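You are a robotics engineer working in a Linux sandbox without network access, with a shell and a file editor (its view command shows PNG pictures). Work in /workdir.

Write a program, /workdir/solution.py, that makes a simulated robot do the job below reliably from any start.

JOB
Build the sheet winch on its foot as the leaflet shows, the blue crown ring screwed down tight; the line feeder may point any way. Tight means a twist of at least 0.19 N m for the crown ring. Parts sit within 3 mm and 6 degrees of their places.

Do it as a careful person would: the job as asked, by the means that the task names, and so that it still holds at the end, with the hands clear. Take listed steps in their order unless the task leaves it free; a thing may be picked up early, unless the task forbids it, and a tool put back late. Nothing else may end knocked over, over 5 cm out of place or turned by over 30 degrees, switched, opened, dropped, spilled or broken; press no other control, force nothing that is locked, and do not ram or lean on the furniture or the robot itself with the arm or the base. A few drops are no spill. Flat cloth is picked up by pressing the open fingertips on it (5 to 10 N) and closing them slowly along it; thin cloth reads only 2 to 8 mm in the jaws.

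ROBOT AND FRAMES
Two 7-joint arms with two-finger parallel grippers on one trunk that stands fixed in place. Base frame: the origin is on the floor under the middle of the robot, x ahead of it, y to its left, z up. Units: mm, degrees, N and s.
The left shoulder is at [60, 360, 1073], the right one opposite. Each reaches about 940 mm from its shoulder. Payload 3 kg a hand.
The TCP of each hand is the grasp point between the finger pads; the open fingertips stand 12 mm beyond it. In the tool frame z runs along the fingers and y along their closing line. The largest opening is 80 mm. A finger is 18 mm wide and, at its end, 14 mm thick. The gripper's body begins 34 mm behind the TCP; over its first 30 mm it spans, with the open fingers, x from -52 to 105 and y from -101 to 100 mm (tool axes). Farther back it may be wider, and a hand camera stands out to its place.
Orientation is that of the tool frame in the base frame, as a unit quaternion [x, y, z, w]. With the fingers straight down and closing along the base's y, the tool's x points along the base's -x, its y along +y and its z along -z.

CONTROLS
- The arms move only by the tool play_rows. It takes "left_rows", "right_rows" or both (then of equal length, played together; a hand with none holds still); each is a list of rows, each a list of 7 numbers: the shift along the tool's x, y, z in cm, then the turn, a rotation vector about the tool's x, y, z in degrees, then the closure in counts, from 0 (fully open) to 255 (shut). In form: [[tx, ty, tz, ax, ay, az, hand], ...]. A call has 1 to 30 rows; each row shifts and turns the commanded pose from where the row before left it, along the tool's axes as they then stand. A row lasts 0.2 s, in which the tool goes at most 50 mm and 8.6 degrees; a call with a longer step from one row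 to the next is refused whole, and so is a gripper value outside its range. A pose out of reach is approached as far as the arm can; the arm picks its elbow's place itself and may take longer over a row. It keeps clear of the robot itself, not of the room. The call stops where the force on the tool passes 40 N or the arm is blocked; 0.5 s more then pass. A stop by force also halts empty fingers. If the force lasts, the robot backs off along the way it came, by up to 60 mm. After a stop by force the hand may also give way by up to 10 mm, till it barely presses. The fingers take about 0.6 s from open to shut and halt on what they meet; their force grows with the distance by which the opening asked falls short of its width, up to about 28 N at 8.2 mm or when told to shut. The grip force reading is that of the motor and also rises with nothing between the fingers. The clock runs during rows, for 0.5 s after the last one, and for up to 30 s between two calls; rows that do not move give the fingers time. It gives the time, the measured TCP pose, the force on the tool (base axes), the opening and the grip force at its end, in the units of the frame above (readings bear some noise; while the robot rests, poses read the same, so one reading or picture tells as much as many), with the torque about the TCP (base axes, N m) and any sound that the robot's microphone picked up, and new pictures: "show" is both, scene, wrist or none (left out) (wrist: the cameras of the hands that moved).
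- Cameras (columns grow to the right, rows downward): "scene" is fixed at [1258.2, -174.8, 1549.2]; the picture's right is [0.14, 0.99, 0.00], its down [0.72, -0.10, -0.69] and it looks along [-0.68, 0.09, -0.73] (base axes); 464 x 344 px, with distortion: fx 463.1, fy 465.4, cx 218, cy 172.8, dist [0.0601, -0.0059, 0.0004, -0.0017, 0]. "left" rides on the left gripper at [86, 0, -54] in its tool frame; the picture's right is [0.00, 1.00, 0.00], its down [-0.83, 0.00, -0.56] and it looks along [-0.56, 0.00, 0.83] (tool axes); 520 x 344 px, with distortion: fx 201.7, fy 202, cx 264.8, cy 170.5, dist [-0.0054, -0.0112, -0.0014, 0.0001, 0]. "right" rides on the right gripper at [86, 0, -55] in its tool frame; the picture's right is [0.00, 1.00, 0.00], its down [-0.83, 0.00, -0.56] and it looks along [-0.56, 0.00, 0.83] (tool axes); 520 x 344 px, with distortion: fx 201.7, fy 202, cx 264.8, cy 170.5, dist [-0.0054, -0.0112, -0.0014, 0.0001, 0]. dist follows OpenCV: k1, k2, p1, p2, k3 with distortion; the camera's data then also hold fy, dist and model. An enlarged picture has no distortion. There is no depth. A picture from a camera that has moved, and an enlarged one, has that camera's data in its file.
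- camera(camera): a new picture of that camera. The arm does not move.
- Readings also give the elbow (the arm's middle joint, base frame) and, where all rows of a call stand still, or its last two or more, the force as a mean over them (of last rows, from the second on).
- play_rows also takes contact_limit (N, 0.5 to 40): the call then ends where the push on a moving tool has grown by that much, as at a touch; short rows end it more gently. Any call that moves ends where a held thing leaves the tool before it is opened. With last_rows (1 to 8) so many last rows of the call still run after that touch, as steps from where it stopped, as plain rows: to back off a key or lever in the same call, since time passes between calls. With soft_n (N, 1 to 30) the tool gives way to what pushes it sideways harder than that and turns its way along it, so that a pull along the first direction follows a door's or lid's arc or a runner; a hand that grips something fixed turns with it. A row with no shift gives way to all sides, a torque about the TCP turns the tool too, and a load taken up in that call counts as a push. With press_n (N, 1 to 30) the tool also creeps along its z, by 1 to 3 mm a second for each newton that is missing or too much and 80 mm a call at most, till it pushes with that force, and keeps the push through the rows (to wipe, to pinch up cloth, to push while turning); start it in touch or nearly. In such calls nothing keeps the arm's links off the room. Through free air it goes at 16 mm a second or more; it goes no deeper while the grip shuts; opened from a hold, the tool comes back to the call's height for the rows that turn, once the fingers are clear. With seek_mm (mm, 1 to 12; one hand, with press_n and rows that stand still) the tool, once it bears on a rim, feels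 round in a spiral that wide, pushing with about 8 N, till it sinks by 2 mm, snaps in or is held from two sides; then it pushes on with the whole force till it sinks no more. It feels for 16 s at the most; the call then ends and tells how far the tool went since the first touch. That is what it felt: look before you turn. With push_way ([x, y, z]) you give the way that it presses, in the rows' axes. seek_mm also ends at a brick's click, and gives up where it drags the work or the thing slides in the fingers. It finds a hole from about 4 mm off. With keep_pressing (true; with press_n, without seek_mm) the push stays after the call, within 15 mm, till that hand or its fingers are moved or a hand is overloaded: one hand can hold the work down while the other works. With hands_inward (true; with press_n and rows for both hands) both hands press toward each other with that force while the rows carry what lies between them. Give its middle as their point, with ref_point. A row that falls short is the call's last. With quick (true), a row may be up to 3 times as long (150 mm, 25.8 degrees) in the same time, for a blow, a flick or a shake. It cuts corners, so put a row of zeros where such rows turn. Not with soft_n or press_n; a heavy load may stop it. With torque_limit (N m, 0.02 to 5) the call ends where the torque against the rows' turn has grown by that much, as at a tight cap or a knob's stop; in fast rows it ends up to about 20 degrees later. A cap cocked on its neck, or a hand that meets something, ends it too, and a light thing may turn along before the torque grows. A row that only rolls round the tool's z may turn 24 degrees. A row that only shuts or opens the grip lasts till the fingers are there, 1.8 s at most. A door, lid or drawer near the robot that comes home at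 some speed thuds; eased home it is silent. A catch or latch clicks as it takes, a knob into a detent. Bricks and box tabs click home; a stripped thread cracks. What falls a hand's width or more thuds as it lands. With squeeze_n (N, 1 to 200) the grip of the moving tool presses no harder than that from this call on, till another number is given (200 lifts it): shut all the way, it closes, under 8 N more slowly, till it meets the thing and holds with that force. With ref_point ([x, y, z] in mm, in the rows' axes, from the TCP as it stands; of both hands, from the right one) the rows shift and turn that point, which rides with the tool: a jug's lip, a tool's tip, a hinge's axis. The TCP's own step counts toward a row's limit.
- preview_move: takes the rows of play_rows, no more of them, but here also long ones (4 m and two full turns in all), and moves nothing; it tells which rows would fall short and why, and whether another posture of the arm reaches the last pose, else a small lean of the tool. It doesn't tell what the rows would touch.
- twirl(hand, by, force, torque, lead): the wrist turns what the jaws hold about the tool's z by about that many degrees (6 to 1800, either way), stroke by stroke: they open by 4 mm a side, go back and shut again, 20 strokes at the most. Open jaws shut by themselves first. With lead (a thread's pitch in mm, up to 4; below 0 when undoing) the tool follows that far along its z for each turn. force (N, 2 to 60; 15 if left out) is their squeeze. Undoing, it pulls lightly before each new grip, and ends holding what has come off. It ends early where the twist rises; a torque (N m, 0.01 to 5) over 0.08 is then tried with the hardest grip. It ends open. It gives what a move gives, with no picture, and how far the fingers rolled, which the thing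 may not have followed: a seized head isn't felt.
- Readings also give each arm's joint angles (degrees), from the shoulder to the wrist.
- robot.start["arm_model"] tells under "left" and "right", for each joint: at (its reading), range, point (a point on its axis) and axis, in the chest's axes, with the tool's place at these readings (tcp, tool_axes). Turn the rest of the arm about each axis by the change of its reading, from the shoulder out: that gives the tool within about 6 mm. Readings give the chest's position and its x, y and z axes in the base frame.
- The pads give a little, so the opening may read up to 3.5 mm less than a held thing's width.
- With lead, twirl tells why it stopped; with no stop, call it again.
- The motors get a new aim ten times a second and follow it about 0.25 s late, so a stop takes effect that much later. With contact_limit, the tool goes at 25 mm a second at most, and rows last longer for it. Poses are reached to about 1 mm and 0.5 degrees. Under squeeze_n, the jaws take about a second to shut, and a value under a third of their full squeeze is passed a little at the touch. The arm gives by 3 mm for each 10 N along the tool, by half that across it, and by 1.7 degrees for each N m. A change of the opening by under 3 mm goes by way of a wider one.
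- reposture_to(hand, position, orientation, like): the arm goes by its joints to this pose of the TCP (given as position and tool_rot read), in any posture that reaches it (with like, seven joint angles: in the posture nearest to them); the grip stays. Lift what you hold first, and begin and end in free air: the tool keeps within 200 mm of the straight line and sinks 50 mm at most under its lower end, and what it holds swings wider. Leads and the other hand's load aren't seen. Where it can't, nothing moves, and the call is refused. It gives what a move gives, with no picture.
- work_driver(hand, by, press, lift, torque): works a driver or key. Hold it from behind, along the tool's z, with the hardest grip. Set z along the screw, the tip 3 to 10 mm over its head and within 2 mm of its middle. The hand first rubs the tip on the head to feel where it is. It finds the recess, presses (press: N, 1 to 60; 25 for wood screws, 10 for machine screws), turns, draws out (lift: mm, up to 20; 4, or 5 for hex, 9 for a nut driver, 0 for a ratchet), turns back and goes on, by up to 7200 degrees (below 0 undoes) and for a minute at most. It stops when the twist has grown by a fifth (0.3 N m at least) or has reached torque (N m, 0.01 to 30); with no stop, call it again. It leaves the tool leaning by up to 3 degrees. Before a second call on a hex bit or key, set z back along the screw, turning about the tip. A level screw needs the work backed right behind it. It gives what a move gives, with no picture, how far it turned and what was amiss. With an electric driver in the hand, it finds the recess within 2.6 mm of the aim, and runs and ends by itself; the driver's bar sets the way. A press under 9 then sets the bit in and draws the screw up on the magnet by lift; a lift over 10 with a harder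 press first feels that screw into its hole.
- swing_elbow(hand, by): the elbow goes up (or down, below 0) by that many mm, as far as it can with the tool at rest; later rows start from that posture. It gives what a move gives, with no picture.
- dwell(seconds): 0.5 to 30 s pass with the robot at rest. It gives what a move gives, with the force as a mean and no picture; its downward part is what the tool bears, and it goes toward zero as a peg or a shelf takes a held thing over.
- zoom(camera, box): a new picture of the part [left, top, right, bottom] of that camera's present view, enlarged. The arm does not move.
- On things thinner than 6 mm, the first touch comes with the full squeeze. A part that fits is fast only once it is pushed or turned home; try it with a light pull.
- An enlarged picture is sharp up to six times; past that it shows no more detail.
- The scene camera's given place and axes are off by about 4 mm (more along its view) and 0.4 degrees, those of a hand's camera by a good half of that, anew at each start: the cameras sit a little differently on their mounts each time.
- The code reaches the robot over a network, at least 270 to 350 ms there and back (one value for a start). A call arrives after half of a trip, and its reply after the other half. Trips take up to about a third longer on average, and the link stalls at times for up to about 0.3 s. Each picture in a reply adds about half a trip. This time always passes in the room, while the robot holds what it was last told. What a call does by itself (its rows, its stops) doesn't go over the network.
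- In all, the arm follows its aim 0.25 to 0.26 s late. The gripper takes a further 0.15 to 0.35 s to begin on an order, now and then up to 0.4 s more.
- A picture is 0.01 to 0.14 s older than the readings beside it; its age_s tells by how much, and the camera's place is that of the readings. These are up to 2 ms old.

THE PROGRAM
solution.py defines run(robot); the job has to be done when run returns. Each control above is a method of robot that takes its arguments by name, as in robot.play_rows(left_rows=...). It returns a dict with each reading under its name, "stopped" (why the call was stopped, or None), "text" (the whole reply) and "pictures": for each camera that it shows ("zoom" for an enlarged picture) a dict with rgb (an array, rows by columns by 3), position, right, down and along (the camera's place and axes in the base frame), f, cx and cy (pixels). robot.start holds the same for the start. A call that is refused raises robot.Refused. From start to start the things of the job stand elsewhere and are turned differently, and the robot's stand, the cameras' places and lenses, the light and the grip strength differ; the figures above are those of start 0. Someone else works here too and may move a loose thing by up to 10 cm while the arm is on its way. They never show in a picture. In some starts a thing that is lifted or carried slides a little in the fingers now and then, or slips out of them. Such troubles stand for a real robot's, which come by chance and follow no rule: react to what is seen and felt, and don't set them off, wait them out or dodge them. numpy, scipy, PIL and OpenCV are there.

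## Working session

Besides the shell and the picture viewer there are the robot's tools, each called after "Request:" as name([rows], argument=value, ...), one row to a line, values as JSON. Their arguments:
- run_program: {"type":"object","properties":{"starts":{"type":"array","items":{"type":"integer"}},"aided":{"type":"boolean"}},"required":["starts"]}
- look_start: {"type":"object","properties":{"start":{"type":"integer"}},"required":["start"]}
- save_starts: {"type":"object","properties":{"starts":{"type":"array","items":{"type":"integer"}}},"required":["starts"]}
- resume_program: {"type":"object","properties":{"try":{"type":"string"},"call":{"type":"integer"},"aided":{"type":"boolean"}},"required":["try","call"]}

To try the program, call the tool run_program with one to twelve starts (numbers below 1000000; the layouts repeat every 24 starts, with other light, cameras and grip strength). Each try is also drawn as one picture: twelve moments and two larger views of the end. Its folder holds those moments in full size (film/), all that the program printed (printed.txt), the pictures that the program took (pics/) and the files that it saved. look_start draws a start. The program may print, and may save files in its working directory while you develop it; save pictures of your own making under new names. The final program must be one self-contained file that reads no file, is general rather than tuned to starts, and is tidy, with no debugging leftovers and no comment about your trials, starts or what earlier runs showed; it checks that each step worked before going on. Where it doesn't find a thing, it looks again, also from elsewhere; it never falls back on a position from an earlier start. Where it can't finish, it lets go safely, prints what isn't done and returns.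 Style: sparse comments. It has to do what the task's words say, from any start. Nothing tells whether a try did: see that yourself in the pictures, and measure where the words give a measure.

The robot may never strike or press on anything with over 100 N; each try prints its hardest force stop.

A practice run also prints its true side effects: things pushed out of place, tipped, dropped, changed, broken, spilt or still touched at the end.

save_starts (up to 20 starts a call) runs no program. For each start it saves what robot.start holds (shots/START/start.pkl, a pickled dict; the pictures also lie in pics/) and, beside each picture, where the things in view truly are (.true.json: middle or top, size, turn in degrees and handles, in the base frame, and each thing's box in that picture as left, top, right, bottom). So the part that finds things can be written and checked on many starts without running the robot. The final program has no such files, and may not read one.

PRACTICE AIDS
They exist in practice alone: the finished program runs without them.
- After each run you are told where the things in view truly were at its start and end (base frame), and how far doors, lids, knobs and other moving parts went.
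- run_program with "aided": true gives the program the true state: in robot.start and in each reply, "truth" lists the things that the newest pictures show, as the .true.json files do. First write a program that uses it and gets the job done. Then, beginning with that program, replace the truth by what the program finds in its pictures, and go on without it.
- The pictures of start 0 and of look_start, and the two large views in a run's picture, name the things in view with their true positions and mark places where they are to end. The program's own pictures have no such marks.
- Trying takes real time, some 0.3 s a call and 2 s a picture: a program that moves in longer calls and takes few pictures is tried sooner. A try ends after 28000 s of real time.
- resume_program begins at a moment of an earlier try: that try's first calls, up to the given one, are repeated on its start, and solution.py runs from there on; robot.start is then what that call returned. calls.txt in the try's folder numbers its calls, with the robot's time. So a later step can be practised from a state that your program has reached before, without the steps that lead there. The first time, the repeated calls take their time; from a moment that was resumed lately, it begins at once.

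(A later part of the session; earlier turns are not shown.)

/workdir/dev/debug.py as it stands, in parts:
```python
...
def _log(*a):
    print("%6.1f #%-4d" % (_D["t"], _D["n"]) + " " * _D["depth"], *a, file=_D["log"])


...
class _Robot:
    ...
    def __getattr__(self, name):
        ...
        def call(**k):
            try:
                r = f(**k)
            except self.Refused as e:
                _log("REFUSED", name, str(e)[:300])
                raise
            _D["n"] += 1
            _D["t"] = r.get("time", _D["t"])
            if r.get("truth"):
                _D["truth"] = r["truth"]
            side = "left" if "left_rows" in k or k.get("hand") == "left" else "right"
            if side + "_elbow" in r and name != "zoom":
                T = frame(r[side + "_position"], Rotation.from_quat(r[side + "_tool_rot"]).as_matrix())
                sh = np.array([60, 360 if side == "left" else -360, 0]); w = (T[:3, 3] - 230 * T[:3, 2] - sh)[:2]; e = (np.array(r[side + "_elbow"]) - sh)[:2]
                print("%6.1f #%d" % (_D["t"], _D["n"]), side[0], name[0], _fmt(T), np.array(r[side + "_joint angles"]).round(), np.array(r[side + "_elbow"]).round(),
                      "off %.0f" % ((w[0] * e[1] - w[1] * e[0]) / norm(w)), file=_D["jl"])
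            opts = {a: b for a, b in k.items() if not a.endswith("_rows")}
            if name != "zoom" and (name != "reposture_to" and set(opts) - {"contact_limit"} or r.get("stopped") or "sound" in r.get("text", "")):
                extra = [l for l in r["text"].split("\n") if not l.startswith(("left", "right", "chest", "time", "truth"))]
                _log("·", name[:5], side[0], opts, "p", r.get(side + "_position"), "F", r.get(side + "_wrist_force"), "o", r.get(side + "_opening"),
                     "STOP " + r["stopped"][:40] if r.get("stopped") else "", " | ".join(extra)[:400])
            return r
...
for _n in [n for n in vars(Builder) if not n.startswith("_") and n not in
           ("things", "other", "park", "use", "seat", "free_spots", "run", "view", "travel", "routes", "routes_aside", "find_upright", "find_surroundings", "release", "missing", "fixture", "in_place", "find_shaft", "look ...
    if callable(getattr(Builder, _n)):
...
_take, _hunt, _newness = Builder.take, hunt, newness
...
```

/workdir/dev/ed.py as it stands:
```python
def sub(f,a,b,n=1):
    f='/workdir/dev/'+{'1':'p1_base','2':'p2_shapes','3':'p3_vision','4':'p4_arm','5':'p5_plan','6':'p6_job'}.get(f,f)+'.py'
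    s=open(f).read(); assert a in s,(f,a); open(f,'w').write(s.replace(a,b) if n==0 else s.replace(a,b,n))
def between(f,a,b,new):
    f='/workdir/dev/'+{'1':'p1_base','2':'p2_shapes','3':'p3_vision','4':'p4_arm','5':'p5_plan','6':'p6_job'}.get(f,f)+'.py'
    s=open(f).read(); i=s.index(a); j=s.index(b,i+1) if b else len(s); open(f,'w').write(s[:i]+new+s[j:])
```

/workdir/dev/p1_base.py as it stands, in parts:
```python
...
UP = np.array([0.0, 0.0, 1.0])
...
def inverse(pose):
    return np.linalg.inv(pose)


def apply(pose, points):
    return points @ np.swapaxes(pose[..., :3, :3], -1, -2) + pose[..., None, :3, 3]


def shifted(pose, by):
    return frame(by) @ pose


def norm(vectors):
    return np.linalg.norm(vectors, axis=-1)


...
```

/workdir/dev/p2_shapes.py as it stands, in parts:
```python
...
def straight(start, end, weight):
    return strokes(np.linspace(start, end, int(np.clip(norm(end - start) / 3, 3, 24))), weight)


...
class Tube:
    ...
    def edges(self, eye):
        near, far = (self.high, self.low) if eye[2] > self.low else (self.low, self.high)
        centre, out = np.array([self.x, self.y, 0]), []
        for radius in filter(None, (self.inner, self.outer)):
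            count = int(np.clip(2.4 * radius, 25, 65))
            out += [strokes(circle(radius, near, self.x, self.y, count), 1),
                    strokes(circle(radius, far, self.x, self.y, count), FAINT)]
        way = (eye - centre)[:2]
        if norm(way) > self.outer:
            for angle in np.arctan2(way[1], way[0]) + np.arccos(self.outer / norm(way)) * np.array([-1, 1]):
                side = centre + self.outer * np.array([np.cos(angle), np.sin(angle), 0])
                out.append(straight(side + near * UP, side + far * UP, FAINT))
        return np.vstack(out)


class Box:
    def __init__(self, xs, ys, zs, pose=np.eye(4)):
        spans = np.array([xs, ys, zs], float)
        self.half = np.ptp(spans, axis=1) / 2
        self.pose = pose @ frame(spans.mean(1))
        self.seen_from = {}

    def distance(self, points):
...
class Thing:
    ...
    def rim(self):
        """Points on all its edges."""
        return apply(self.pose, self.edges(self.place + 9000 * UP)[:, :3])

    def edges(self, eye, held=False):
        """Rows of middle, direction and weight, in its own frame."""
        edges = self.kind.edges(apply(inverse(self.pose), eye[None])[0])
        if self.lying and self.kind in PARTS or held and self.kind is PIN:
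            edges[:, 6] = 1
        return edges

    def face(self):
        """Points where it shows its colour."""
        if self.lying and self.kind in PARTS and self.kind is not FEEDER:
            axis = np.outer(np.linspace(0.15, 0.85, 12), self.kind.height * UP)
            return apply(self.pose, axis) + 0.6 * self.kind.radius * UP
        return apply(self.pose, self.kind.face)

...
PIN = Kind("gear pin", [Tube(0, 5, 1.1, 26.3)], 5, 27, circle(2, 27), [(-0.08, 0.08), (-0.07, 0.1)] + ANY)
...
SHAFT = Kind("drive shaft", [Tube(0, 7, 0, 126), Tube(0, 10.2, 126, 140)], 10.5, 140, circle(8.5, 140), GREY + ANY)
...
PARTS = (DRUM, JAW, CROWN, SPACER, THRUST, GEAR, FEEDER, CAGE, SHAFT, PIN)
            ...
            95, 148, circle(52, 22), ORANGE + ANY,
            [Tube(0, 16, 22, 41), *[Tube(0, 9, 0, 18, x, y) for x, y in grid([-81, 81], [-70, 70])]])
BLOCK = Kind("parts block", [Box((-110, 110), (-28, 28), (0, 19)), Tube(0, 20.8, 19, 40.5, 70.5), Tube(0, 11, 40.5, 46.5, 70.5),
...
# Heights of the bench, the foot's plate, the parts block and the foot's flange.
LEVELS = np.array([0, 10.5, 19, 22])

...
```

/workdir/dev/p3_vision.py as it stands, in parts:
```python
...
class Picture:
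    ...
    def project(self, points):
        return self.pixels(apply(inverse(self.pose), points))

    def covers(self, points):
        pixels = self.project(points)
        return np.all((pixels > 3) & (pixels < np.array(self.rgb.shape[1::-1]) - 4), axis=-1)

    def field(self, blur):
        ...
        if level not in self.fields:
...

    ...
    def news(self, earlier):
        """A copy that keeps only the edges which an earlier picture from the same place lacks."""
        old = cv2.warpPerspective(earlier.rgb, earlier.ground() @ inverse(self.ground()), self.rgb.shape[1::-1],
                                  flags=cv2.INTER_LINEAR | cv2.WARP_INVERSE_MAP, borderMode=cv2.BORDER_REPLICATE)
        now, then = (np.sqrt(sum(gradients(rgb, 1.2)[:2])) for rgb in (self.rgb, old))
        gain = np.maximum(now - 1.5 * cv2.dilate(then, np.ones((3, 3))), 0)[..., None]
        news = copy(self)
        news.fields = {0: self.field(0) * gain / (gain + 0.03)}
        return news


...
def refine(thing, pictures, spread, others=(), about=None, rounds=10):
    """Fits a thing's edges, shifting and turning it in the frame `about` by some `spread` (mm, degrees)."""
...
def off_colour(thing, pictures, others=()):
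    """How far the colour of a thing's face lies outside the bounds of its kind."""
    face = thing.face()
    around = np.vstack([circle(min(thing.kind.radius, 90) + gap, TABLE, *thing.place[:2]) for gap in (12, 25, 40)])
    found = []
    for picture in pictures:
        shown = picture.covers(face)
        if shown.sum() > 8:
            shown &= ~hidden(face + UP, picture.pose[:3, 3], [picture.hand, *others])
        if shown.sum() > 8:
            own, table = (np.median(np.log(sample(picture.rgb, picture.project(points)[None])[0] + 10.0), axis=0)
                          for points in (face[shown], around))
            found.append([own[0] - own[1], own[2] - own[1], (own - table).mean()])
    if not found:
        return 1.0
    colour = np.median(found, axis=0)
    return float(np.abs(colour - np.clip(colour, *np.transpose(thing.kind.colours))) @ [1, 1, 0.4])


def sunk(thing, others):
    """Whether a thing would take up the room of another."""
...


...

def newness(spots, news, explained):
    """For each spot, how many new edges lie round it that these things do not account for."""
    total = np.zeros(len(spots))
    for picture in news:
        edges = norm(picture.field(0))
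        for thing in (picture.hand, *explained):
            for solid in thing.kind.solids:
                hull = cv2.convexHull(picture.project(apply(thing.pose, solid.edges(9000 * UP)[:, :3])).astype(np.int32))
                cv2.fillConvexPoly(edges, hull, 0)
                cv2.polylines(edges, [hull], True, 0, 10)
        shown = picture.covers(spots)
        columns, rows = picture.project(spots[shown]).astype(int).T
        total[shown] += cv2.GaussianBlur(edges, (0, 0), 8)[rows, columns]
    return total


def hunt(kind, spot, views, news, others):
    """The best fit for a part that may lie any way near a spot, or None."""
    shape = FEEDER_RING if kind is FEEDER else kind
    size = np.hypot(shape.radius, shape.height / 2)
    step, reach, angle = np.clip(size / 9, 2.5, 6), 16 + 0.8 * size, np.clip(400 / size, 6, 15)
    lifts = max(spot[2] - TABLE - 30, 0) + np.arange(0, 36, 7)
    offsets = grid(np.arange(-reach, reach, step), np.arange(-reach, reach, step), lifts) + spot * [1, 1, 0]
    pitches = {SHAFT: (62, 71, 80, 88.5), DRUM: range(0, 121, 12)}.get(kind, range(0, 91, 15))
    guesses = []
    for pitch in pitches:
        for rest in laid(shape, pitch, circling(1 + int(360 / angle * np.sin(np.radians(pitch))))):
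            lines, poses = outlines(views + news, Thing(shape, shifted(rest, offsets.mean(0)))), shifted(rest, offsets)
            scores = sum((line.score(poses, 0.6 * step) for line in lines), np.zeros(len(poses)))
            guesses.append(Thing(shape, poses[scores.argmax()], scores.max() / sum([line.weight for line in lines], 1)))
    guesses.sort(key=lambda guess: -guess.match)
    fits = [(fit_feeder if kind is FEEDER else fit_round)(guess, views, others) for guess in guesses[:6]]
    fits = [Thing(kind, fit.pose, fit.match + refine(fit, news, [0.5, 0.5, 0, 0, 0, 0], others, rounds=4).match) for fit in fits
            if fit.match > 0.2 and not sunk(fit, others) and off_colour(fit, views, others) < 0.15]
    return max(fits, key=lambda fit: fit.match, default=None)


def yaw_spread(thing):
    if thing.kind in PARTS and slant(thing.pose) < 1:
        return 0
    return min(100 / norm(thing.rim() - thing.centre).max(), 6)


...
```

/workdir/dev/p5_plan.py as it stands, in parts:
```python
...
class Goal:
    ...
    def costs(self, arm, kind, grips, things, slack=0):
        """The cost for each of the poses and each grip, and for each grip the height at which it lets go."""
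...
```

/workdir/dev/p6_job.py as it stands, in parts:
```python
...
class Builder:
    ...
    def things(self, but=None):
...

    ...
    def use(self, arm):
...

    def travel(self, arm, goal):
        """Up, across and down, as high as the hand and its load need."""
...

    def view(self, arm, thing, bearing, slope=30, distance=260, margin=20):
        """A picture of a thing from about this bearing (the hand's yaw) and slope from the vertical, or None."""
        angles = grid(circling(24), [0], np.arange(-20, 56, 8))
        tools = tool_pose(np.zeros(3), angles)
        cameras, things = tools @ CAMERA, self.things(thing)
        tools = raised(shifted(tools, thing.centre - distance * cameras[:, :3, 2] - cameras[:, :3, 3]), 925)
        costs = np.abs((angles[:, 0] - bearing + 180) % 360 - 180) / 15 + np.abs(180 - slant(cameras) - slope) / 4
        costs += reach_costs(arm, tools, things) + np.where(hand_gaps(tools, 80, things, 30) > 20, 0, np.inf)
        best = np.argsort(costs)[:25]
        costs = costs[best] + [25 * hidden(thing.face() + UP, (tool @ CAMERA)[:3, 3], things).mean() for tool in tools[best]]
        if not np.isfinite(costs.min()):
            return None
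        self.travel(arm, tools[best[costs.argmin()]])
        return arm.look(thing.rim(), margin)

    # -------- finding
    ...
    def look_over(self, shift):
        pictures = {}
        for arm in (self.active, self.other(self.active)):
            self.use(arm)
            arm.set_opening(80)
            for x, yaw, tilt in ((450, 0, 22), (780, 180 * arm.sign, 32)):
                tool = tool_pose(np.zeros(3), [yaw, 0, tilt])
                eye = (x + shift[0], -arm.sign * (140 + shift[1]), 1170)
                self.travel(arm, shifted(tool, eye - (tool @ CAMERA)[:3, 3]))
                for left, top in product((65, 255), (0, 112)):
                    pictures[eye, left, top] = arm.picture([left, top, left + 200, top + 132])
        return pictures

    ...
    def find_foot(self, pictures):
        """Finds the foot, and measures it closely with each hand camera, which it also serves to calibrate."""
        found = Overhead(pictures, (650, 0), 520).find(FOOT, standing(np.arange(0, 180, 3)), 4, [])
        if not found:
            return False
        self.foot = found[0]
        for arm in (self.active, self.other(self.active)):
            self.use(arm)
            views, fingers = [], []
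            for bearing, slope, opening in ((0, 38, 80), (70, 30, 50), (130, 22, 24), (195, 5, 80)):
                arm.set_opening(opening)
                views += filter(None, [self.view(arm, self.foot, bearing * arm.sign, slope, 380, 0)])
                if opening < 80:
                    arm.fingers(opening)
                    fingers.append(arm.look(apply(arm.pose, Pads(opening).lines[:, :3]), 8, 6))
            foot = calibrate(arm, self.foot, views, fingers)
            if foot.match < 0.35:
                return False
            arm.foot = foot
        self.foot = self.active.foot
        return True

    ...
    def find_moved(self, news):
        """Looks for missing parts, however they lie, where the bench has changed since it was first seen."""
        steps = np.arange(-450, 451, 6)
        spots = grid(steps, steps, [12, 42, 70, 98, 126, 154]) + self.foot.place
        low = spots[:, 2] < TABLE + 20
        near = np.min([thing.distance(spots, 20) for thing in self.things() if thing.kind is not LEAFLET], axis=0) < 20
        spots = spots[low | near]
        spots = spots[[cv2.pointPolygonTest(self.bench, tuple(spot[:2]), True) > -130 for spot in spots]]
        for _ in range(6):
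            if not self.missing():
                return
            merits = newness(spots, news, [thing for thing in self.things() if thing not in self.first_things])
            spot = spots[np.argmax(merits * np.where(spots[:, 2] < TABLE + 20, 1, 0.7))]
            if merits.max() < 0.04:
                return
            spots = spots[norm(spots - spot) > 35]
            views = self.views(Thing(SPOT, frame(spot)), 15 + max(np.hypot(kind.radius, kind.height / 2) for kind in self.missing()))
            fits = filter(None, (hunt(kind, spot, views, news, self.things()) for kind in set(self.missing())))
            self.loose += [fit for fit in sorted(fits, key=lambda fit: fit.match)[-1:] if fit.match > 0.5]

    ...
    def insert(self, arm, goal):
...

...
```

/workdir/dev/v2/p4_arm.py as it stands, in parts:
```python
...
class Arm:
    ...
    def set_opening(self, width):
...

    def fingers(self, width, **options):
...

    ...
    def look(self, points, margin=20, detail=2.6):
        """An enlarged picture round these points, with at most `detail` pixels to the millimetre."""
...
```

```bash
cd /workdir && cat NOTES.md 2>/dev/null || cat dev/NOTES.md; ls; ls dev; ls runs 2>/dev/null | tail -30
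```

```text
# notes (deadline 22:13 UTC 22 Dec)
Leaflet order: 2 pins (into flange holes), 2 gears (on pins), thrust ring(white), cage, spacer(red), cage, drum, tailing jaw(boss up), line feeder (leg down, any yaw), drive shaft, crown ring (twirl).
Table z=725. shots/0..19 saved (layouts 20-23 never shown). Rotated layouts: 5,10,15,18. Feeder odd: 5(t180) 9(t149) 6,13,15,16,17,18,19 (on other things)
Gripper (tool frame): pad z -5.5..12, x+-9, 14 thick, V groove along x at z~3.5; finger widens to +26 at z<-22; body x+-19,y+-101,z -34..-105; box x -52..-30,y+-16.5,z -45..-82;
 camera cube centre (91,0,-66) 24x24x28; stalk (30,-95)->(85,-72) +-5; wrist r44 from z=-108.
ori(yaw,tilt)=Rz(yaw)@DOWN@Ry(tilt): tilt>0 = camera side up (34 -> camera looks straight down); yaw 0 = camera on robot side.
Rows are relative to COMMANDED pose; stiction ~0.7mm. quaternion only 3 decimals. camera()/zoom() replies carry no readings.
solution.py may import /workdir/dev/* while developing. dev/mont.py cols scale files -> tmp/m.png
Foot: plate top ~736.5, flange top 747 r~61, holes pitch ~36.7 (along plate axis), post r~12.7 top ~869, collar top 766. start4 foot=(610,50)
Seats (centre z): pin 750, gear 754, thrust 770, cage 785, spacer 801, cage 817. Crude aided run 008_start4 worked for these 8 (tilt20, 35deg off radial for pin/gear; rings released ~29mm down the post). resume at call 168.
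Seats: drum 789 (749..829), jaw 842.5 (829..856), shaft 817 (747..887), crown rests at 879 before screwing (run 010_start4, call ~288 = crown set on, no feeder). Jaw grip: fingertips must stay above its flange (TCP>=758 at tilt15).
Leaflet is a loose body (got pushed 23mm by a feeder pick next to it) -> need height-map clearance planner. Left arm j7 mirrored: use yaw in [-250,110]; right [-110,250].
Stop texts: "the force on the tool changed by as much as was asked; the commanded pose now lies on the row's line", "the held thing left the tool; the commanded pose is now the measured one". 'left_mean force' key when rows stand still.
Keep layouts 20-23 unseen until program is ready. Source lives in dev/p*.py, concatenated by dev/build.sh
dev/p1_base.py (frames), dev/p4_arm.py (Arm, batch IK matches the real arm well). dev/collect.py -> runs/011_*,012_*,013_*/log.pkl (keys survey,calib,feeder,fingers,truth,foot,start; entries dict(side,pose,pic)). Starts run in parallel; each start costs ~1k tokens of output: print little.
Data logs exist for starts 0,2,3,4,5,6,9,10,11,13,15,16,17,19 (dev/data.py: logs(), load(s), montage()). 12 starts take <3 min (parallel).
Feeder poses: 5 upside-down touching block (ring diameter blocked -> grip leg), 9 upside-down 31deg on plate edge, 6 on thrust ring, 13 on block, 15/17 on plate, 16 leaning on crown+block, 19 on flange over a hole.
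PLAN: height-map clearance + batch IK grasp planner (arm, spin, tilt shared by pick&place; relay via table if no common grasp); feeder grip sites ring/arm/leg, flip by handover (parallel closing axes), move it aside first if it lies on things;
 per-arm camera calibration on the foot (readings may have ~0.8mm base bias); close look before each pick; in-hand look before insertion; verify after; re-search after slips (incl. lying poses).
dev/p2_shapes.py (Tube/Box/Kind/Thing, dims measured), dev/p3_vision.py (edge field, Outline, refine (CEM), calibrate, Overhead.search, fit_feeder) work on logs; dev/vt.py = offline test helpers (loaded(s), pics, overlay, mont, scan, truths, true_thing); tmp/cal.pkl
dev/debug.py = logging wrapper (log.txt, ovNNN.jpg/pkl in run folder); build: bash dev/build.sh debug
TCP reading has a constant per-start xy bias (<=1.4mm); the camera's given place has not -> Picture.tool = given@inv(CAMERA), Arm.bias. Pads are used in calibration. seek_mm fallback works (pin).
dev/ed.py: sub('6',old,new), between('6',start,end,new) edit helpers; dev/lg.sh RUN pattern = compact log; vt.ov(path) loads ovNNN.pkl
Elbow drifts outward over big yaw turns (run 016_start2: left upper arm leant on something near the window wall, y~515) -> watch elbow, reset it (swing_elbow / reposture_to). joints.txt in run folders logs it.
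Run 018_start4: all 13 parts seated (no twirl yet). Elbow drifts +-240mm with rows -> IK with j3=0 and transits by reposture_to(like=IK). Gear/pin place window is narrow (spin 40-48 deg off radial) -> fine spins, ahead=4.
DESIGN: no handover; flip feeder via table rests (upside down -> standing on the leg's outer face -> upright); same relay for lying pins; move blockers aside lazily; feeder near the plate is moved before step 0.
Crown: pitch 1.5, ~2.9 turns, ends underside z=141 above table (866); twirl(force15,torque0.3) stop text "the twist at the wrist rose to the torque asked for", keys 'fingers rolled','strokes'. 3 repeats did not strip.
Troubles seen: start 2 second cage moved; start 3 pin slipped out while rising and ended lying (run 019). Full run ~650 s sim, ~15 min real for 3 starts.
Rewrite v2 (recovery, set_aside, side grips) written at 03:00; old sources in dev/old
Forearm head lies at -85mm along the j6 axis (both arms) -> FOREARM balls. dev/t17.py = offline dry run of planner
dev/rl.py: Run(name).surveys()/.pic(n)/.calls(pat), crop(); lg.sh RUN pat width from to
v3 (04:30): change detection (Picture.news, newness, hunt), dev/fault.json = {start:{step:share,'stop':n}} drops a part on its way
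NOTES.md
dev
joints.txt
log.txt
pics
runs
shots
solution.py
start0
tmp
__pycache__
build.sh
collect.py
data.py
debug.py
debug_base.py
ed.py
fault.json
lg.sh
lib0.py
lib1.py
mont.py
old
p1_base.py
p2_shapes.py
p3_vision.py
p4_arm.py
p5_plan.py
p6_job.py
rl.py
t1.py
t10.py
t11.py
t12.py
t13.py
t14.py
t15.py
t16.py
t17.py
t18.py
t19.py
t2.py
t20.py
t20b.py
t21.py
t22.py
t23.py
t24.py
t25.py
t26.py
t27.py
t28.py
t29.py
t3.py
t30.py
t31.py
t32.py
t33.py
t34.py
t35.py
t4.py
t5.py
t6.py
t7.py
t8.py
t9.py
v2
vt.py
014_start11
014_start13
014_start2
014_start3
014_start4
014_start5
014_start9
015_start2
015_start4
016_start2
016_start4
017_start2
018_start2
018_start4
019_start2
019_start3
019_start4
020_start4
021_start15
021_start2
021_start3
021_start5
021_start6
021_start9
022_start11
022_start15
022_start2
022_start3
022_start4
022_start5
```

```bash
cd /workdir && cat dev/ed.py dev/lg.sh dev/rl.py dev/vt.py dev/t17.py dev/t21.py dev/t35.py dev/build.sh
```

```text
def sub(f,a,b,n=1):
    f='/workdir/dev/'+{'1':'p1_base','2':'p2_shapes','3':'p3_vision','4':'p4_arm','5':'p5_plan','6':'p6_job'}.get(f,f)+'.py'
    s=open(f).read(); assert a in s,(f,a); open(f,'w').write(s.replace(a,b) if n==0 else s.replace(a,b,n))
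def between(f,a,b,new):
    f='/workdir/dev/'+{'1':'p1_base','2':'p2_shapes','3':'p3_vision','4':'p4_arm','5':'p5_plan','6':'p6_job'}.get(f,f)+'.py'
    s=open(f).read(); i=s.index(a); j=s.index(b,i+1) if b else len(s); open(f,'w').write(s[:i]+new+s[j:])
#!/bin/bash
# lg.sh run [pattern] [width] [from_t] [to_t]: compact log
grep -E "^ *[0-9.]+ #" /workdir/runs/$1/log.txt | awk -v a=${4:-0} -v b=${5:-99999} '$1>=a && $1<=b' | grep -E "${2:-.}" | sed -E 's/ +/ /g; s/\[ /[/g; s/ #[0-9]+ / /; s/\.[0-9]//' | cut -c1-${3:-200}
# loads pictures of a run: Run('021_start3').surveys() -> list of 16 Pictures each; .pics(a,b) by call number
exec(open('/workdir/dev/vt.py').read())
import json,os
class Run:
    def __init__(s,name):
        s.dir='/workdir/runs/%s/'%name; s.log=open(s.dir+'log.txt').read().split('\n'); s.arms={k:FA(k) for k in('right','left')}
        for l in s.log:
            m=re.search(r'cal (\w+) foot@\[(.*?)\].*?\[(.*?)\] \[(.*?)\]',l)
            if m:
                f=lambda i:np.array(m.group(i).split(),float); a=s.arms[m.group(1)]; a.mount_error=nudge(np.r_[f(3),f(4)/10]); a.foot=Thing(FOOT,frame(f(2))@turn('z',90.*(abs(f(2)[0]-750)<20)))
        s.foot=s.arms['right'].foot
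        s.side={}; s.open={}
        for l in open(s.dir+'joints.txt'):
            w=l.split(); s.side[int(w[1][1:])]={'l':'left','r':'right'}[w[2]]
        files=sorted(int(f[:-10]) for f in os.listdir(s.dir+'pics') if f.endswith('zoom.json'))
        s.zooms=[int(l.split()[0]) for l in open(s.dir+'calls.txt') if l.split()[-1]=='zoom']; s.file=dict(zip(s.zooms,files)); s.nf=(len(files),len(s.zooms))
    def pic(s,n,opening=80):
        d=json.load(open(s.dir+'pics/%03d_zoom.json'%s.file[n])); d['rgb']=cv2.imread(s.dir+'pics/%03d_zoom.png'%s.file[n])[:,:,::-1].copy()
        a=s.arms[s.side[max(k for k in s.side if k<n)]]; a.opening=opening; p=Picture(d,a); p.n=n; return p
    def calls(s,pat): return [int(re.search(r'#(\d+)',l).group(1)) for l in s.log if re.search(pat,l)]
    def after(s,n,k): return [s.pic(z) for z in [z for z in s.zooms if z>n][:k]]
    def surveys(s,k=99): return [s.after(n,16) for n in s.calls('> survey')[:k]]
def crop(p,P,r=30,k=3):
    uv=p.project(np.array([P],float))[0]; sc=p.lens[0,0]/norm(p.pose[:3,3]-P); h=int(r*sc)
    return cv2.getRectSubPix(np.ascontiguousarray(p.rgb),(2*h,2*h),(float(uv[0]),float(uv[1])))
import sys,time; sys.path.insert(0,'/workdir/dev')
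from data import *
for f in ('p1_base','p2_shapes','p3_vision'): exec(compile(open('/workdir/dev/%s.py'%f).read(),f,'exec'))
np.set_printoptions(precision=2,suppress=True,linewidth=200)
class FA:
    def __init__(s,side): s.side=side; s.mount_error=np.eye(4); s.opening=80; s.closure=0; s.pose=np.eye(4); s.held=None
def pics(L,key,arms):
    out=[]
    for e in L[key]:
        a=arms[e['side']]; a.pose=e['pose']; a.opening=e['opening']; out.append(Picture(e['pic'],a))
    return out
def overlay(p,things,k=1,others=(),crop=None):
    im=cv2.resize(np.ascontiguousarray(p.rgb),None,fx=k,fy=k,interpolation=cv2.INTER_CUBIC); allp=[]
    for t in things:
        o=Outline(p,t,[t,p.hand]+[x for x in others if x is not t]); uv=(p.project(apply(t.pose,o.points))+.5)*k-.5
        for (u,v),w in zip(uv,norm(o.pattern)): cv2.circle(im,(int(u*4),int(v*4)),4,(255,0,255) if w>.5 else (0,255,255),-1,cv2.LINE_AA,2)
        allp.append(uv)
    if crop:
        uv=np.vstack(allp)
        if len(uv):
            lo=np.maximum(uv.min(0)-crop,0).astype(int); hi=(uv.max(0)+crop).astype(int); im=im[lo[1]:hi[1],lo[0]:hi[0]]
    return im
def mont(ims,cols,w,h=None,labels=None,out='/workdir/tmp/m.png'):
    montage([np.zeros((h or int(w*.66),w,3),np.uint8)]*0+[pad(i,w,h or int(w*.66)) for i in ims],cols,w,out,labels)
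def pad(im,w,h):
    k=min(w/im.shape[1],h/im.shape[0]); r=cv2.resize(im,(max(1,int(im.shape[1]*k)),max(1,int(im.shape[0]*k))),interpolation=cv2.INTER_AREA if k<1 else cv2.INTER_CUBIC)
    o=np.zeros((h,w,3),np.uint8); o[:r.shape[0],:r.shape[1]]=r; return o
def cal_all(starts=None,show=False):
    out={}
    for s in starts or logs():
        L=load(s); arms={k:FA(k) for k in('right','left')}; P=pics(L,'calib',arms)
        for k,a in arms.items():
            ps=[p for p in P if p.arm is a]
            f=calibrate(a,Thing(FOOT,frame([*(L['foot'][:2] if s!=6 else (610,150)),TABLE])@turn('z',90.*(s in(5,10,15)))),ps)
            if show: print(s,k[0],len(ps),f.place[:2],rotation_vector(f.pose[:3,:3])[2].round(1),round(f.match,2),a.mount_error[:3,3],rotation_vector(a.mount_error[:3,:3]))
            out[s,k]=(a.mount_error,f.pose)
    pickle.dump(out,open('/workdir/tmp/cal.pkl','wb')); return out
def loaded(s):
    C=pickle.load(open('/workdir/tmp/cal.pkl','rb')); L=load(s); arms={k:FA(k) for k in('right','left')}
    for k in arms: arms[k].mount_error=C[s,k][0]; arms[k].foot=Thing(FOOT,C[s,k][1])
    return L,arms
def circ(r,z,x=0,y=0,n=48):
    a=np.linspace(0,2*np.pi,n,endpoint=False); o=np.c_[np.cos(a),np.sin(a),0*a]
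    return np.array([x,y,z])+r*o, np.c_[-o[:,1],o[:,0],0*a], o
def line(a,b,o,n=20):
    p=np.linspace(a,b,n+2)[1:-1]; return p,np.tile(unit(np.array(b,float)-a),(n,1)),np.tile(np.array(o,float),(n,1))
def scan(views,edge,da=np.arange(-3,3.01,.1),db=np.arange(-4,4.01,.25),way2=UP,top=2):
    """views: (picture, thing). returns peaks of (d_out, d_z, score)"""
    P,T,O=edge; G=grid(da,db); S=np.zeros(len(G)); n=0
    for p,t in views:
        W=apply(t.pose,P); eye=p.pose[:3,3]; ok=p.covers(W)&~hidden(W+2.5*unit(eye-W),eye,[t,p.hand])
        if ok.sum()<3: continue
        pat=edge_pattern(p.project(apply(t.pose,P+T))-p.project(W))[ok]
        Q=P[ok][None]+G[:,0,None,None]*O[ok][None]+G[:,1,None,None]*np.array(way2)
        S+=sample(p.field(0),p.project(apply(t.pose,Q.reshape(-1,3))).reshape(len(G),-1,2)).reshape(len(G),-1)@pat.ravel(); n+=ok.sum()
    S=(S/max(n,1)).reshape(len(da),len(db)).astype(np.float32); pk=np.flatnonzero((S==cv2.dilate(S,np.ones((5,5)))).ravel()); pk=pk[np.argsort(-S.ravel()[pk])][:top]
    return ' | '.join('%+.2f %+.2f (%.2f)'%(*G[i],S.ravel()[i]) for i in pk)
NAMES={'gear pin':PIN,'winch gear':GEAR,'roller cage':CAGE,'thrust ring':THRUST,'bearing spacer':SPACER,'winch drum':DRUM,'tailing jaw':JAW,'drive shaft':SHAFT,'crown ring':CROWN,'winch parts block':BLOCK,'pump housing':PUMP,'line feeder':FEEDER}
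def truths(L):
    T={}
    for t in L['start']['truth']+L['truth']:
        if not any(n==t['name'] and norm(np.array(c)-t['centre'])<6 for n,c in T): T[t['name'],tuple(t['centre'])]=t
    return list(T.values())
def true_thing(t):
    k=NAMES[t['name']]; return Thing(k,frame([*t['centre'][:2],729 if k is SHAFT else TABLE])@turn('z',float(t['yaw'])))
KINDS={k.name:k for k in (PIN,GEAR,THRUST,CAGE,SPACER,DRUM,JAW,FEEDER,SHAFT,CROWN,FOOT,BLOCK,PUMP,LEAFLET)}
def ov(path):
    d=pickle.load(open(path,'rb')); P=[]
    for e in d['pics']:
        a=FA(e['side']); a.pose=e['tool']; a.opening=e['opening']; a.mount_error=e['mount']; g=e['given']; K=e['lens']
        P.append(Picture(dict(rgb=cv2.imdecode(e['jpg'],1),position=g[:3,3],right=g[:3,0],down=g[:3,1],along=g[:3,2],f=K[0,0],cx=K[0,2],cy=K[1,2]),a))
    d['P']=P; d['thing']=Thing(KINDS.get(d['kind']),d['result']); d['things']=[Thing(KINDS[n],p) for n,p in d['others'] if n in KINDS]
    return d
def hv(path):
    d=ov(path); N=[]
    for e in d['news']:
        a=FA(e['side']); a.opening=e['opening']; a.mount_error=e['mount']; g=e['given']; K=e['lens']
        p=Picture(dict(rgb=cv2.imdecode(e['jpg'],1),position=g[:3,3],right=g[:3,0],down=g[:3,1],along=g[:3,2],f=K[0,0],cx=K[0,2],cy=K[1,2]),a); p.fields={0:e['field'].astype(np.float32)}; N.append(p)
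    d['N']=N; return d
def around(p,t,show=True,k=3,m=20,others=()):
    uv=p.project(t.rim()); lo=np.maximum(uv.min(0)-m,0).astype(int); hi=(uv.max(0)+m).astype(int)
    return overlay(p,[t]*show,k,others)[k*lo[1]:k*hi[1],k*lo[0]:k*hi[0]]
# offline dry run of the planner: t17.py start...   (env LYING=kindname,yaw lays one part down)
exec(open('/workdir/dev/vt.py').read())
for f in ('p4_arm','p5_plan','p6_job'): exec(compile(open('/workdir/dev/%s.py'%f).read(),f,'exec'))
import os
class R: pass
FOOTS={5:(750,-10,90),10:(750,-10,90),15:(750,-10,90),6:(610,150,0),19:(610,150,0),16:(610,100,0)}
F=pickle.load(open('/workdir/tmp/feed.pkl','rb'))
class Dry(Builder):
    out=None
    def take(s,part,pick):
        s.active=pick.arm; s.tried.append(pick); s.loose.remove(part); pick.arm.held=Thing(part.kind,inverse(pick.grip.tool)); pick.arm.opening=pick.grip.width-1
        s.out.append('%s %s%.0f t%.0f%s'%(part.kind.name.split()[-1][:3],pick.arm.side[0],pick.cost,pick.arm.angles(pick.tool)[2],'!'*(pick.grip.play<9)))
    def hover(s,arm,goal):
        costs,(drop,)=goal.costs(arm,arm.held.kind,[arm.grip()],s.things()); pose=goal.poses[costs.argmin()]
        s.out[-1]+='>%.0f'%costs.min()+(' d%d'%drop if drop else '')+(' ASIDE t%.0f %s'%(slant(pose),pose[:2,3].round()) if not goal.entry else ''); return pose,drop
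    def lower(s,*a): return True
    def release(s,arm): arm.held=None
    def set_down(s,arm,pose): arm.held=None
    def study(s,g): return g
    def seated(s,*a): return True
def world(s):
    L=load(s); r=R(); r.start=L['start']; B=Dry(r); B.out=[]; x,y,a=FOOTS.get(s,(610,50,0)); B.foot=Thing(FOOT,frame([x,y,TABLE])@turn('z',float(a)))
    for arm in B.arms: arm.foot=B.foot
    T=truths(L)
    if s==10: T.append(dict(name='leaflet',centre=[1074,24],yaw=-90))
    for t in T:
        if t['name']=='leaflet': B.around.append(Thing(LEAFLET,frame([*t['centre'][:2],TABLE])@turn('z',float(t['yaw']))@frame([0,-96,0])))
        elif t['name']=='line feeder': B.loose.append(Thing(FEEDER,F[s]))
        elif t['name'] in NAMES: th=true_thing(t); (B.loose if th.kind in GRIPS else B.around).append(th)
    rims=np.vstack([t.rim() for t in B.things()]); B.bench=cv2.convexHull(rims[rims[:,2]<TABLE+5,:2].astype(np.float32))
    return B
def dry(B,upto=13):
    n=0
    while len(B.built)<upto:
        k=len(B.built); n+=1
        try:
            if n>5: raise Trouble('loop')
            B.advance()
        except Trouble as e:
            part=[t for t in B.loose if t.kind is STEPS[k][0]][0]; B.out.append('FAIL %s @%s'%(e,part.place[:2].round())); B.loose.remove(part); B.built.append(Thing(part.kind,B.seat(B.active).poses[0]))
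        if len(B.built)>k: n=0
if __name__=='__main__':
  for s in map(int,sys.argv[1:]):
    B=world(s); t0=time.time(); dry(B); print(s,'|'.join(B.out),'%.0fs'%(time.time()-t0),flush=True)
# lying parts dry run: t21.py start kindname step
__name__='x'; exec(open('/workdir/dev/t17.py').read())
s,kind,step=int(sys.argv[1]),globals()[sys.argv[2]],int(sys.argv[3]); rnd=np.random.default_rng(1)
for n in range(int(sys.argv[4])):
    B=world(s)
    for k in range(step):
        B.loose.remove([t for t in B.loose if t.kind is STEPS[k][0]][0]); B.built.append(Thing(STEPS[k][0],B.seat(B.active).poses[0]))
    B.loose=[t for t in B.loose if t.kind is not kind]
    while 1:
        xy=rnd.uniform([350,-150],[850,220]); part=Thing(kind,shifted(laid(kind,side_pitch(kind),[rnd.uniform(0,360)])[0],[*xy,0]))
        if min(t.distance(part.rim(),9).min() for t in B.things())>0: break
    B.loose.append(part); t0=time.time(); dry(B,step+1); print(xy.round(),'|'.join(B.out),'%.0fs'%(time.time()-t0),flush=True)
exec(open('/workdir/dev/vt.py').read())
import glob,os,re
H=[]
for r in sorted(glob.glob('/workdir/runs/022_start*')):
    for l in open(r+'/log.txt'):
        m=re.search(r'hunt ov(\d+) gear pin.*-> gear pin',l)
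        if m:
            d=hv(r+'/ov%s.pkl'%m.group(1)); tr=[np.array(x['centre']) for x in d['truth'] if 'pin' in x['name'] and x.get('tilt',0)>80 and x.get('tilt',0)<100 and norm(np.array(x['centre'])-d['thing'].centre)<5]
            d['t']=tr[0] if tr else None; d['id']=r[-2:]+':'+m.group(1)
            if slant(d['result'])>10: H.append(d)
print([(d['id'],d['t'] is not None) for d in H])
LEVELS[1]=12
old=Thing.edges
def mk(ws,n,wi,wend=1):
    def edges(self,eye,held=False):
        e=old(self,eye,held)
        if self.lying and self.kind is PIN:
            side=np.abs(e[:,5])>.9; e[side,6]=ws; e[~side,6]=wend
            loc=apply(inverse(self.pose),eye[None])[0]; a0=np.arctan2(loc[1],loc[0])
            for a in a0+np.arcsin(np.linspace(-1,1,n+2)[1:-1]):
                p=5*np.array([np.cos(a),np.sin(a),0]); e=np.vstack([e,straight(p+2*UP,p+25*UP,wi)])
        return e
    return edges
for name,v in {'old':(1,0,0),'len':(2.7,0,0),'len+3':(2.7,3,1),'len+7':(2.7,7,.6),'len+7w':(2.7,7,1.2)}.items():
    Thing.edges=mk(*v); T=[];F=[]
    for d in H:
        f=fit_round(d['thing'],d['P'],d['things']); n=refine(f,d['N'],[.5,.5,0,0,0,0],d['things'],rounds=4).match
        one=min(refine(f,[p],[2,2,0,0,0,2],d['things']).match for p in d['P'])
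        if d['t'] is None: F.append('%.0f/%.0f'%(100*f.match,100*n))
        else: T.append([f.match,n,one,*(f.centre-d['t']),abs(slant(f.pose)-90)])
    T=np.array(T); print(name,'true min',T[:,:3].min(0),'mean',T[:,:3].mean(0),'err rms',np.sqrt((T[:,3:]**2).mean(0)),'max',np.abs(T[:,3:]).max(0),'false',F)
#!/bin/bash
# build.sh [debug]: concatenates the sources into solution.py
cd /workdir; cat dev/p1_base.py dev/p2_shapes.py dev/p3_vision.py dev/p4_arm.py dev/p5_plan.py dev/p6_job.py > solution.py
[ -n "$1" ] && cat dev/debug.py >> solution.py
python -c "import ast;ast.parse(open('solution.py').read())"; wc -l solution.py
```

```bash
cd /workdir && for r in runs/019_* runs/02*; do n=$(basename $r); echo "== $n"; grep -E "left the tool|FAULT|not where it was|slipped" $r/log.txt | sed -E 's/ +/ /g; s/\[ /[/g' | cut -c1-230 | head -14; done
```

```text
== 019_start2
 388.5 #200 !! take Trouble('the roller cage is not where it was')
 388.5 #200 !! carry Trouble('the roller cage is not where it was')
 388.5 #200 !! fit Trouble('the roller cage is not where it was')
 raise Trouble(f"the {part.kind.name} is not where it was")
<run_path>.Trouble: the roller cage is not where it was
== 019_start3
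 166.3 #81 · play_ l {} p [649.0, 146.1, 925.0] F [0.1, 0.4, -0.5] o 0.1 STOP stopped in row 6 (left hand): the held t stopped in row 6 (left hand): the held thing left the tool; the commanded pose is now the measured one
 166.3 #81 !! put Trouble('the left arm stopped: stopped in row 6 (left hand): the held thing left the tool; the commanded pose is now the measured one')
 166.3 #81 !! carry Trouble('the left arm stopped: stopped in row 6 (left hand): the held thing left the tool; the commanded pose is now the measured one')
 166.3 #81 !! fit Trouble('the left arm stopped: stopped in row 6 (left hand): the held thing left the tool; the commanded pose is now the measured one')
<run_path>.Trouble: the left arm stopped: stopped in row 6 (left hand): the held thing left the tool; the commanded pose is now the measured one
== 019_start4
== 020_start4
== 021_start15
== 021_start2
== 021_start3
 376.5 #182 · play_ r {} p [399.6, -73.0, 924.8] F [-0.6, 0.1, 0.2] o 0.0 STOP stopped in row 6 (right hand): the held heard: thud | stopped in row 6 (right hand): the held thing left the tool; the commanded pose is now the measur
 376.5 #182 !! hover Trouble('the right arm stopped: stopped in row 6 (right hand): the held thing left the tool; the commanded pose is now the measured one') truth: cage[427, -85, 745] t90 feed[440, 96, 730] t20
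 951.3 #417 !! take Trouble('the roller cage is not where it was') truth: cage[427, -85, 745] t90 feed[440, 96, 730] t20
== 021_start5
 893.9 #356 · play_ r {} p [753.4, -50.2, 921.2] F [0.0, 0.8, 0.1] o 0.0 STOP stopped in row 6 (right hand): the held stopped in row 6 (right hand): the held thing left the tool; the commanded pose is now the measured one
 893.9 #356 !! free_hand Trouble('the right arm stopped: stopped in row 6 (right hand): the held thing left the tool; the commanded pose is now the measured one') truth: pin[721, -55, 752] t90 feed[620, -8, 740] t180
2256.8 #870 !! take Trouble('the gear pin is not where it was') truth: pin[721, -54, 752] t90 feed[620, -8, 740] t180
== 021_start6
 232.4 #112 · repos l {'hand': 'left', 'position': [650.6821140208305, 145.9560680973915, 924.8982064730108], 'orientation': [0.4475828130945169, 0.8773384011550148, 0.08210778910116863, -0.15233274844917302], 'like': [22.95269917
 232.4 #112 !! hover Trouble('the left arm stopped: stopped (left hand): the held thing left the tool; the commanded pose is now the measured one') truth: pin[575, 53, 730] t90 feed[461, 231, 730] t20
 956.5 #395 !! take Trouble('the gear pin is not where it was') truth: pin[575, 53, 730] t90 feed[461, 231, 730] t20
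1321.5 #538 !! take Trouble('the gear pin is not where it was') truth: pin[575, 53, 730] t90 feed[461, 231, 730] t20
== 021_start9
== 022_start11
 140.2 #64 FAULT gear pin 0 [437.2 -138. 907. ]
 803.4 #334 FAULT gear pin 0.6 [544.3 -23.5 907. ]
 998.6 #408 !! take Trouble('the gear pin is not where it was') truth: pin[553, -16, 742] t90 feed[392, 90, 730] t20
1400.0 #608 FAULT roller cage 0.2 [461. 239.1 902. ]
1687.3 #739 FAULT drive shaft 0.7 [615.8 -5.5 1020. ]
== 022_start15
 219.3 #95 FAULT gear pin 0.5 [752.7 -77.3 907. ]
 591.6 #278 FAULT roller cage 0.7 [732.4 74.6 902. ]
 969.0 #458 FAULT line feeder 0.6 [701.4 62.7 900. ]
== 022_start2
 139.3 #63 FAULT gear pin 0.3 [690.9 -12.3 907. ]
== 022_start3
 148.4 #67 · repos r {'hand': 'right', 'position': [569.163090878178, 54.66427626556839, 949.9897092351551], 'orientation': [0.8866784430083716, -0.4264793626677576, 0.1614436589303597, 0.07650252880742626], 'like': [43.7673243827
 148.4 #67 !! hover Trouble('the right arm stopped: stopped (right hand): the held thing left the tool; the commanded pose is now the measured one') truth: pin[585, 30, 752] t90 feed[440, 96, 730] t20
== 022_start4
 139.9 #64 FAULT gear pin 0.7 [569. 31.6 907. ]
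== 022_start5
 145.6 #65 · repos r {'hand': 'right', 'position': [753.8440575114337, -51.3560076247772, 925.0845373753698], 'orientation': [0.40764853051316313, 0.9089401274754474, 0.03567212321967253, -0.0798625059735575], 'like': [21.73187166
 145.6 #65 !! hover Trouble('the right arm stopped: stopped (right hand): the held thing left the tool; the commanded pose is now the measured one') truth: pin[570, 262, 730] t90 feed[620, -8, 740] t180
 486.8 #194 FAULT gear pin 0.2 [598.8 201.4 907. ]
 633.0 #258 FAULT gear 0.8 [713.2 23.8 900. ]
 869.9 #388 FAULT bearing spacer 0.5 [802.5 146.5 900. ]grep: runs/020_start4/log.txt: No such file or directory
```

```bash
cd /workdir && mkdir -p dev/v3 && cp dev/p*.py dev/v3/ && cat > tmp/e.py <<'EOF'
import sys; sys.path.insert(0,'/workdir/dev')
from ed import *
sub('2','''        return np.vstack(out)


class Box:''','''        return np.vstack(out)

    def gleams(self, eye):
        """Lines of light and shade along a shiny rod."""
        angles = np.arctan2(eye[1], eye[0]) + np.arcsin(np.linspace(-0.75, 0.75, 7))
        sides = self.outer * np.c_[np.cos(angles), np.sin(angles), 0 * angles]
        return np.vstack([straight(side + (self.low + 1) * UP, side + (self.high - 1) * UP, 0.6) for side in sides])


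class Box:''')
sub('2','''        edges = self.kind.edges(apply(inverse(self.pose), eye[None])[0])
        if self.lying and self.kind in PARTS or held and self.kind is PIN:
            edges[:, 6] = 1
        return edges
''','''        eye = apply(inverse(self.pose), eye[None])[0]
        edges = self.kind.edges(eye)
        if self.lying and self.kind in PARTS or held and self.kind is PIN:
            edges[:, 6] = 1
        if self.lying and self.kind in (PIN, SHAFT) and not held:
            edges[np.abs(edges[:, 5]) > 0.9, 6] = 2.7
            edges = np.vstack([edges, self.kind.solids[0].gleams(eye)])
        return edges
''')
sub('2','''[Tube(0, 16, 22, 41), *[Tube''','''[Box((-93, 93), (-83, 83), (0, 12)), Tube(0, 16, 22, 41), *[Tube''')
sub('2','LEVELS = np.array([0, 10.5, 19, 22])','LEVELS = np.array([0, 12, 19, 22])')
sub('3','''        news = copy(self)
        news.fields = {0: self.field(0) * gain / (gain + 0.03)}
        return news
''','''        return self.with_field(self.field(0) * gain / (gain + 0.03)).without([self.hand, earlier.hand])

    def without(self, things):
        """A copy that lacks the edges on and round these things."""
        keep = np.ones(self.rgb.shape[:2], np.uint8)
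        for thing in things:
            for solid in thing.kind.solids:
                hull = cv2.convexHull(self.project(apply(thing.pose, solid.edges(9000 * UP)[:, :3])).astype(np.int32))
                cv2.fillConvexPoly(keep, hull, 0)
                cv2.polylines(keep, [hull], True, 0, 10)
        return self.with_field(self.field(0) * keep[..., None])

    def with_field(self, edges):
        picture = copy(self)
        picture.fields = {0: edges}
        return picture
''')
between('3','def newness(','def hunt(','''def newness(spots, news):
    """For each spot, how many new edges lie round it."""
    total = np.zeros(len(spots))
    for picture in news:
        shown = picture.covers(spots)
        columns, rows = picture.project(spots[shown]).astype(int).T
        total[shown] += cv2.GaussianBlur(norm(picture.field(0)), (0, 0), 8)[rows, columns]
    return total


''')
between('3','''    fits = [Thing(kind, fit.pose, fit.match + refine''','def yaw_spread','''    found = []
    for fit in fits:
        if fit.match > 0.25 and not sunk(fit, others) and off_colour(fit, views, others) < 0.15:
            new = refine(fit, news, [0.5, 0.5, 0, 0, 0, 0], others, rounds=4).match
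            found += [Thing(kind, fit.pose, fit.match + new)] * (new > 0.14 or fit.match > 0.45)
    return max(found, key=lambda fit: fit.match, default=None)


''')
sub('6','''        self.travel(arm, tools[best[costs.argmin()]])
        return arm.look(thing.rim(), margin)
''','''        self.face(arm, tools[best[costs.argmin()]])
        return arm.look(thing.rim(), margin)
''')
sub('6','''    def view(self, arm''','''    def face(self, arm, tool):
        """Goes to a place to look from, and takes the fingers out of the picture."""
        self.travel(arm, tool)
        if arm.closure:
            arm.fingers(80)

    def view(self, arm''')
sub('6','''            arm.set_opening(80)
            for x, yaw, tilt in ((450, 0, 22), (780, 180 * arm.sign, 32)):''','''            for x, yaw, tilt in ((450, 0, 22), (610, 180 * arm.sign, 22), (780, 180 * arm.sign, 32)):''')
sub('6','''                self.travel(arm, shifted(tool, eye''','''                self.face(arm, shifted(tool, eye''')
sub('6','''                arm.set_opening(opening)
                views +=''','''                views +=''')
sub('6','''        self.use(arm)
        arm.set_opening(80)
        return list''','''        self.use(arm)
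        return list''')
sub('6','''            merits = newness(spots, news, [thing for thing in self.things() if thing not in self.first_things])
''','''            news = [picture.without([thing for thing in self.things() if thing not in self.first_things]) for picture in news]
            merits = newness(spots, news)
''')
sub('6','''            self.loose += [fit for fit in sorted(fits, key=lambda fit: fit.match)[-1:] if fit.match > 0.5]''','''            self.loose += sorted(fits, key=lambda fit: fit.match)[-1:]''')
sub('debug','''def newness(spots, news, explained):
    r = _newness(spots, news, explained)''','''def newness(spots, news):
    r = _newness(spots, news)''')
sub('debug','''_log("REFUSED", name, str(e)[:300])''','''_log("REFUSED", name, str(e)[:300], {a: np.round(b, 1).tolist() if isinstance(b, list) else b for a, b in k.items() if not a.endswith("_rows")})''')
sub('debug','"look_over")]','"look_over", "face")]')
EOF
python tmp/e.py && grep -n "first_things" dev/p6_job.py; grep -h REFUSED runs/02*/log.txt | cut -c1-260
```

```text
20:        self.first_pictures, self.first_things = {}, []
122:                self.first_pictures, self.first_things = taken, self.things()
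169:                self.around += found[:1] or [thing for thing in self.first_things if thing.kind is kind]
204:            news = [picture.without([thing for thing in self.things() if thing not in self.first_things]) for picture in news]
 296.5 #117     REFUSED reposture_to it found no way there; nothing moved
 708.2 #300     REFUSED reposture_to it found no way there; nothing moved
1717.2 #739     REFUSED reposture_to it found no way there; nothing moved
1835.7 #787     REFUSED reposture_to it found no way there; nothing moved
```

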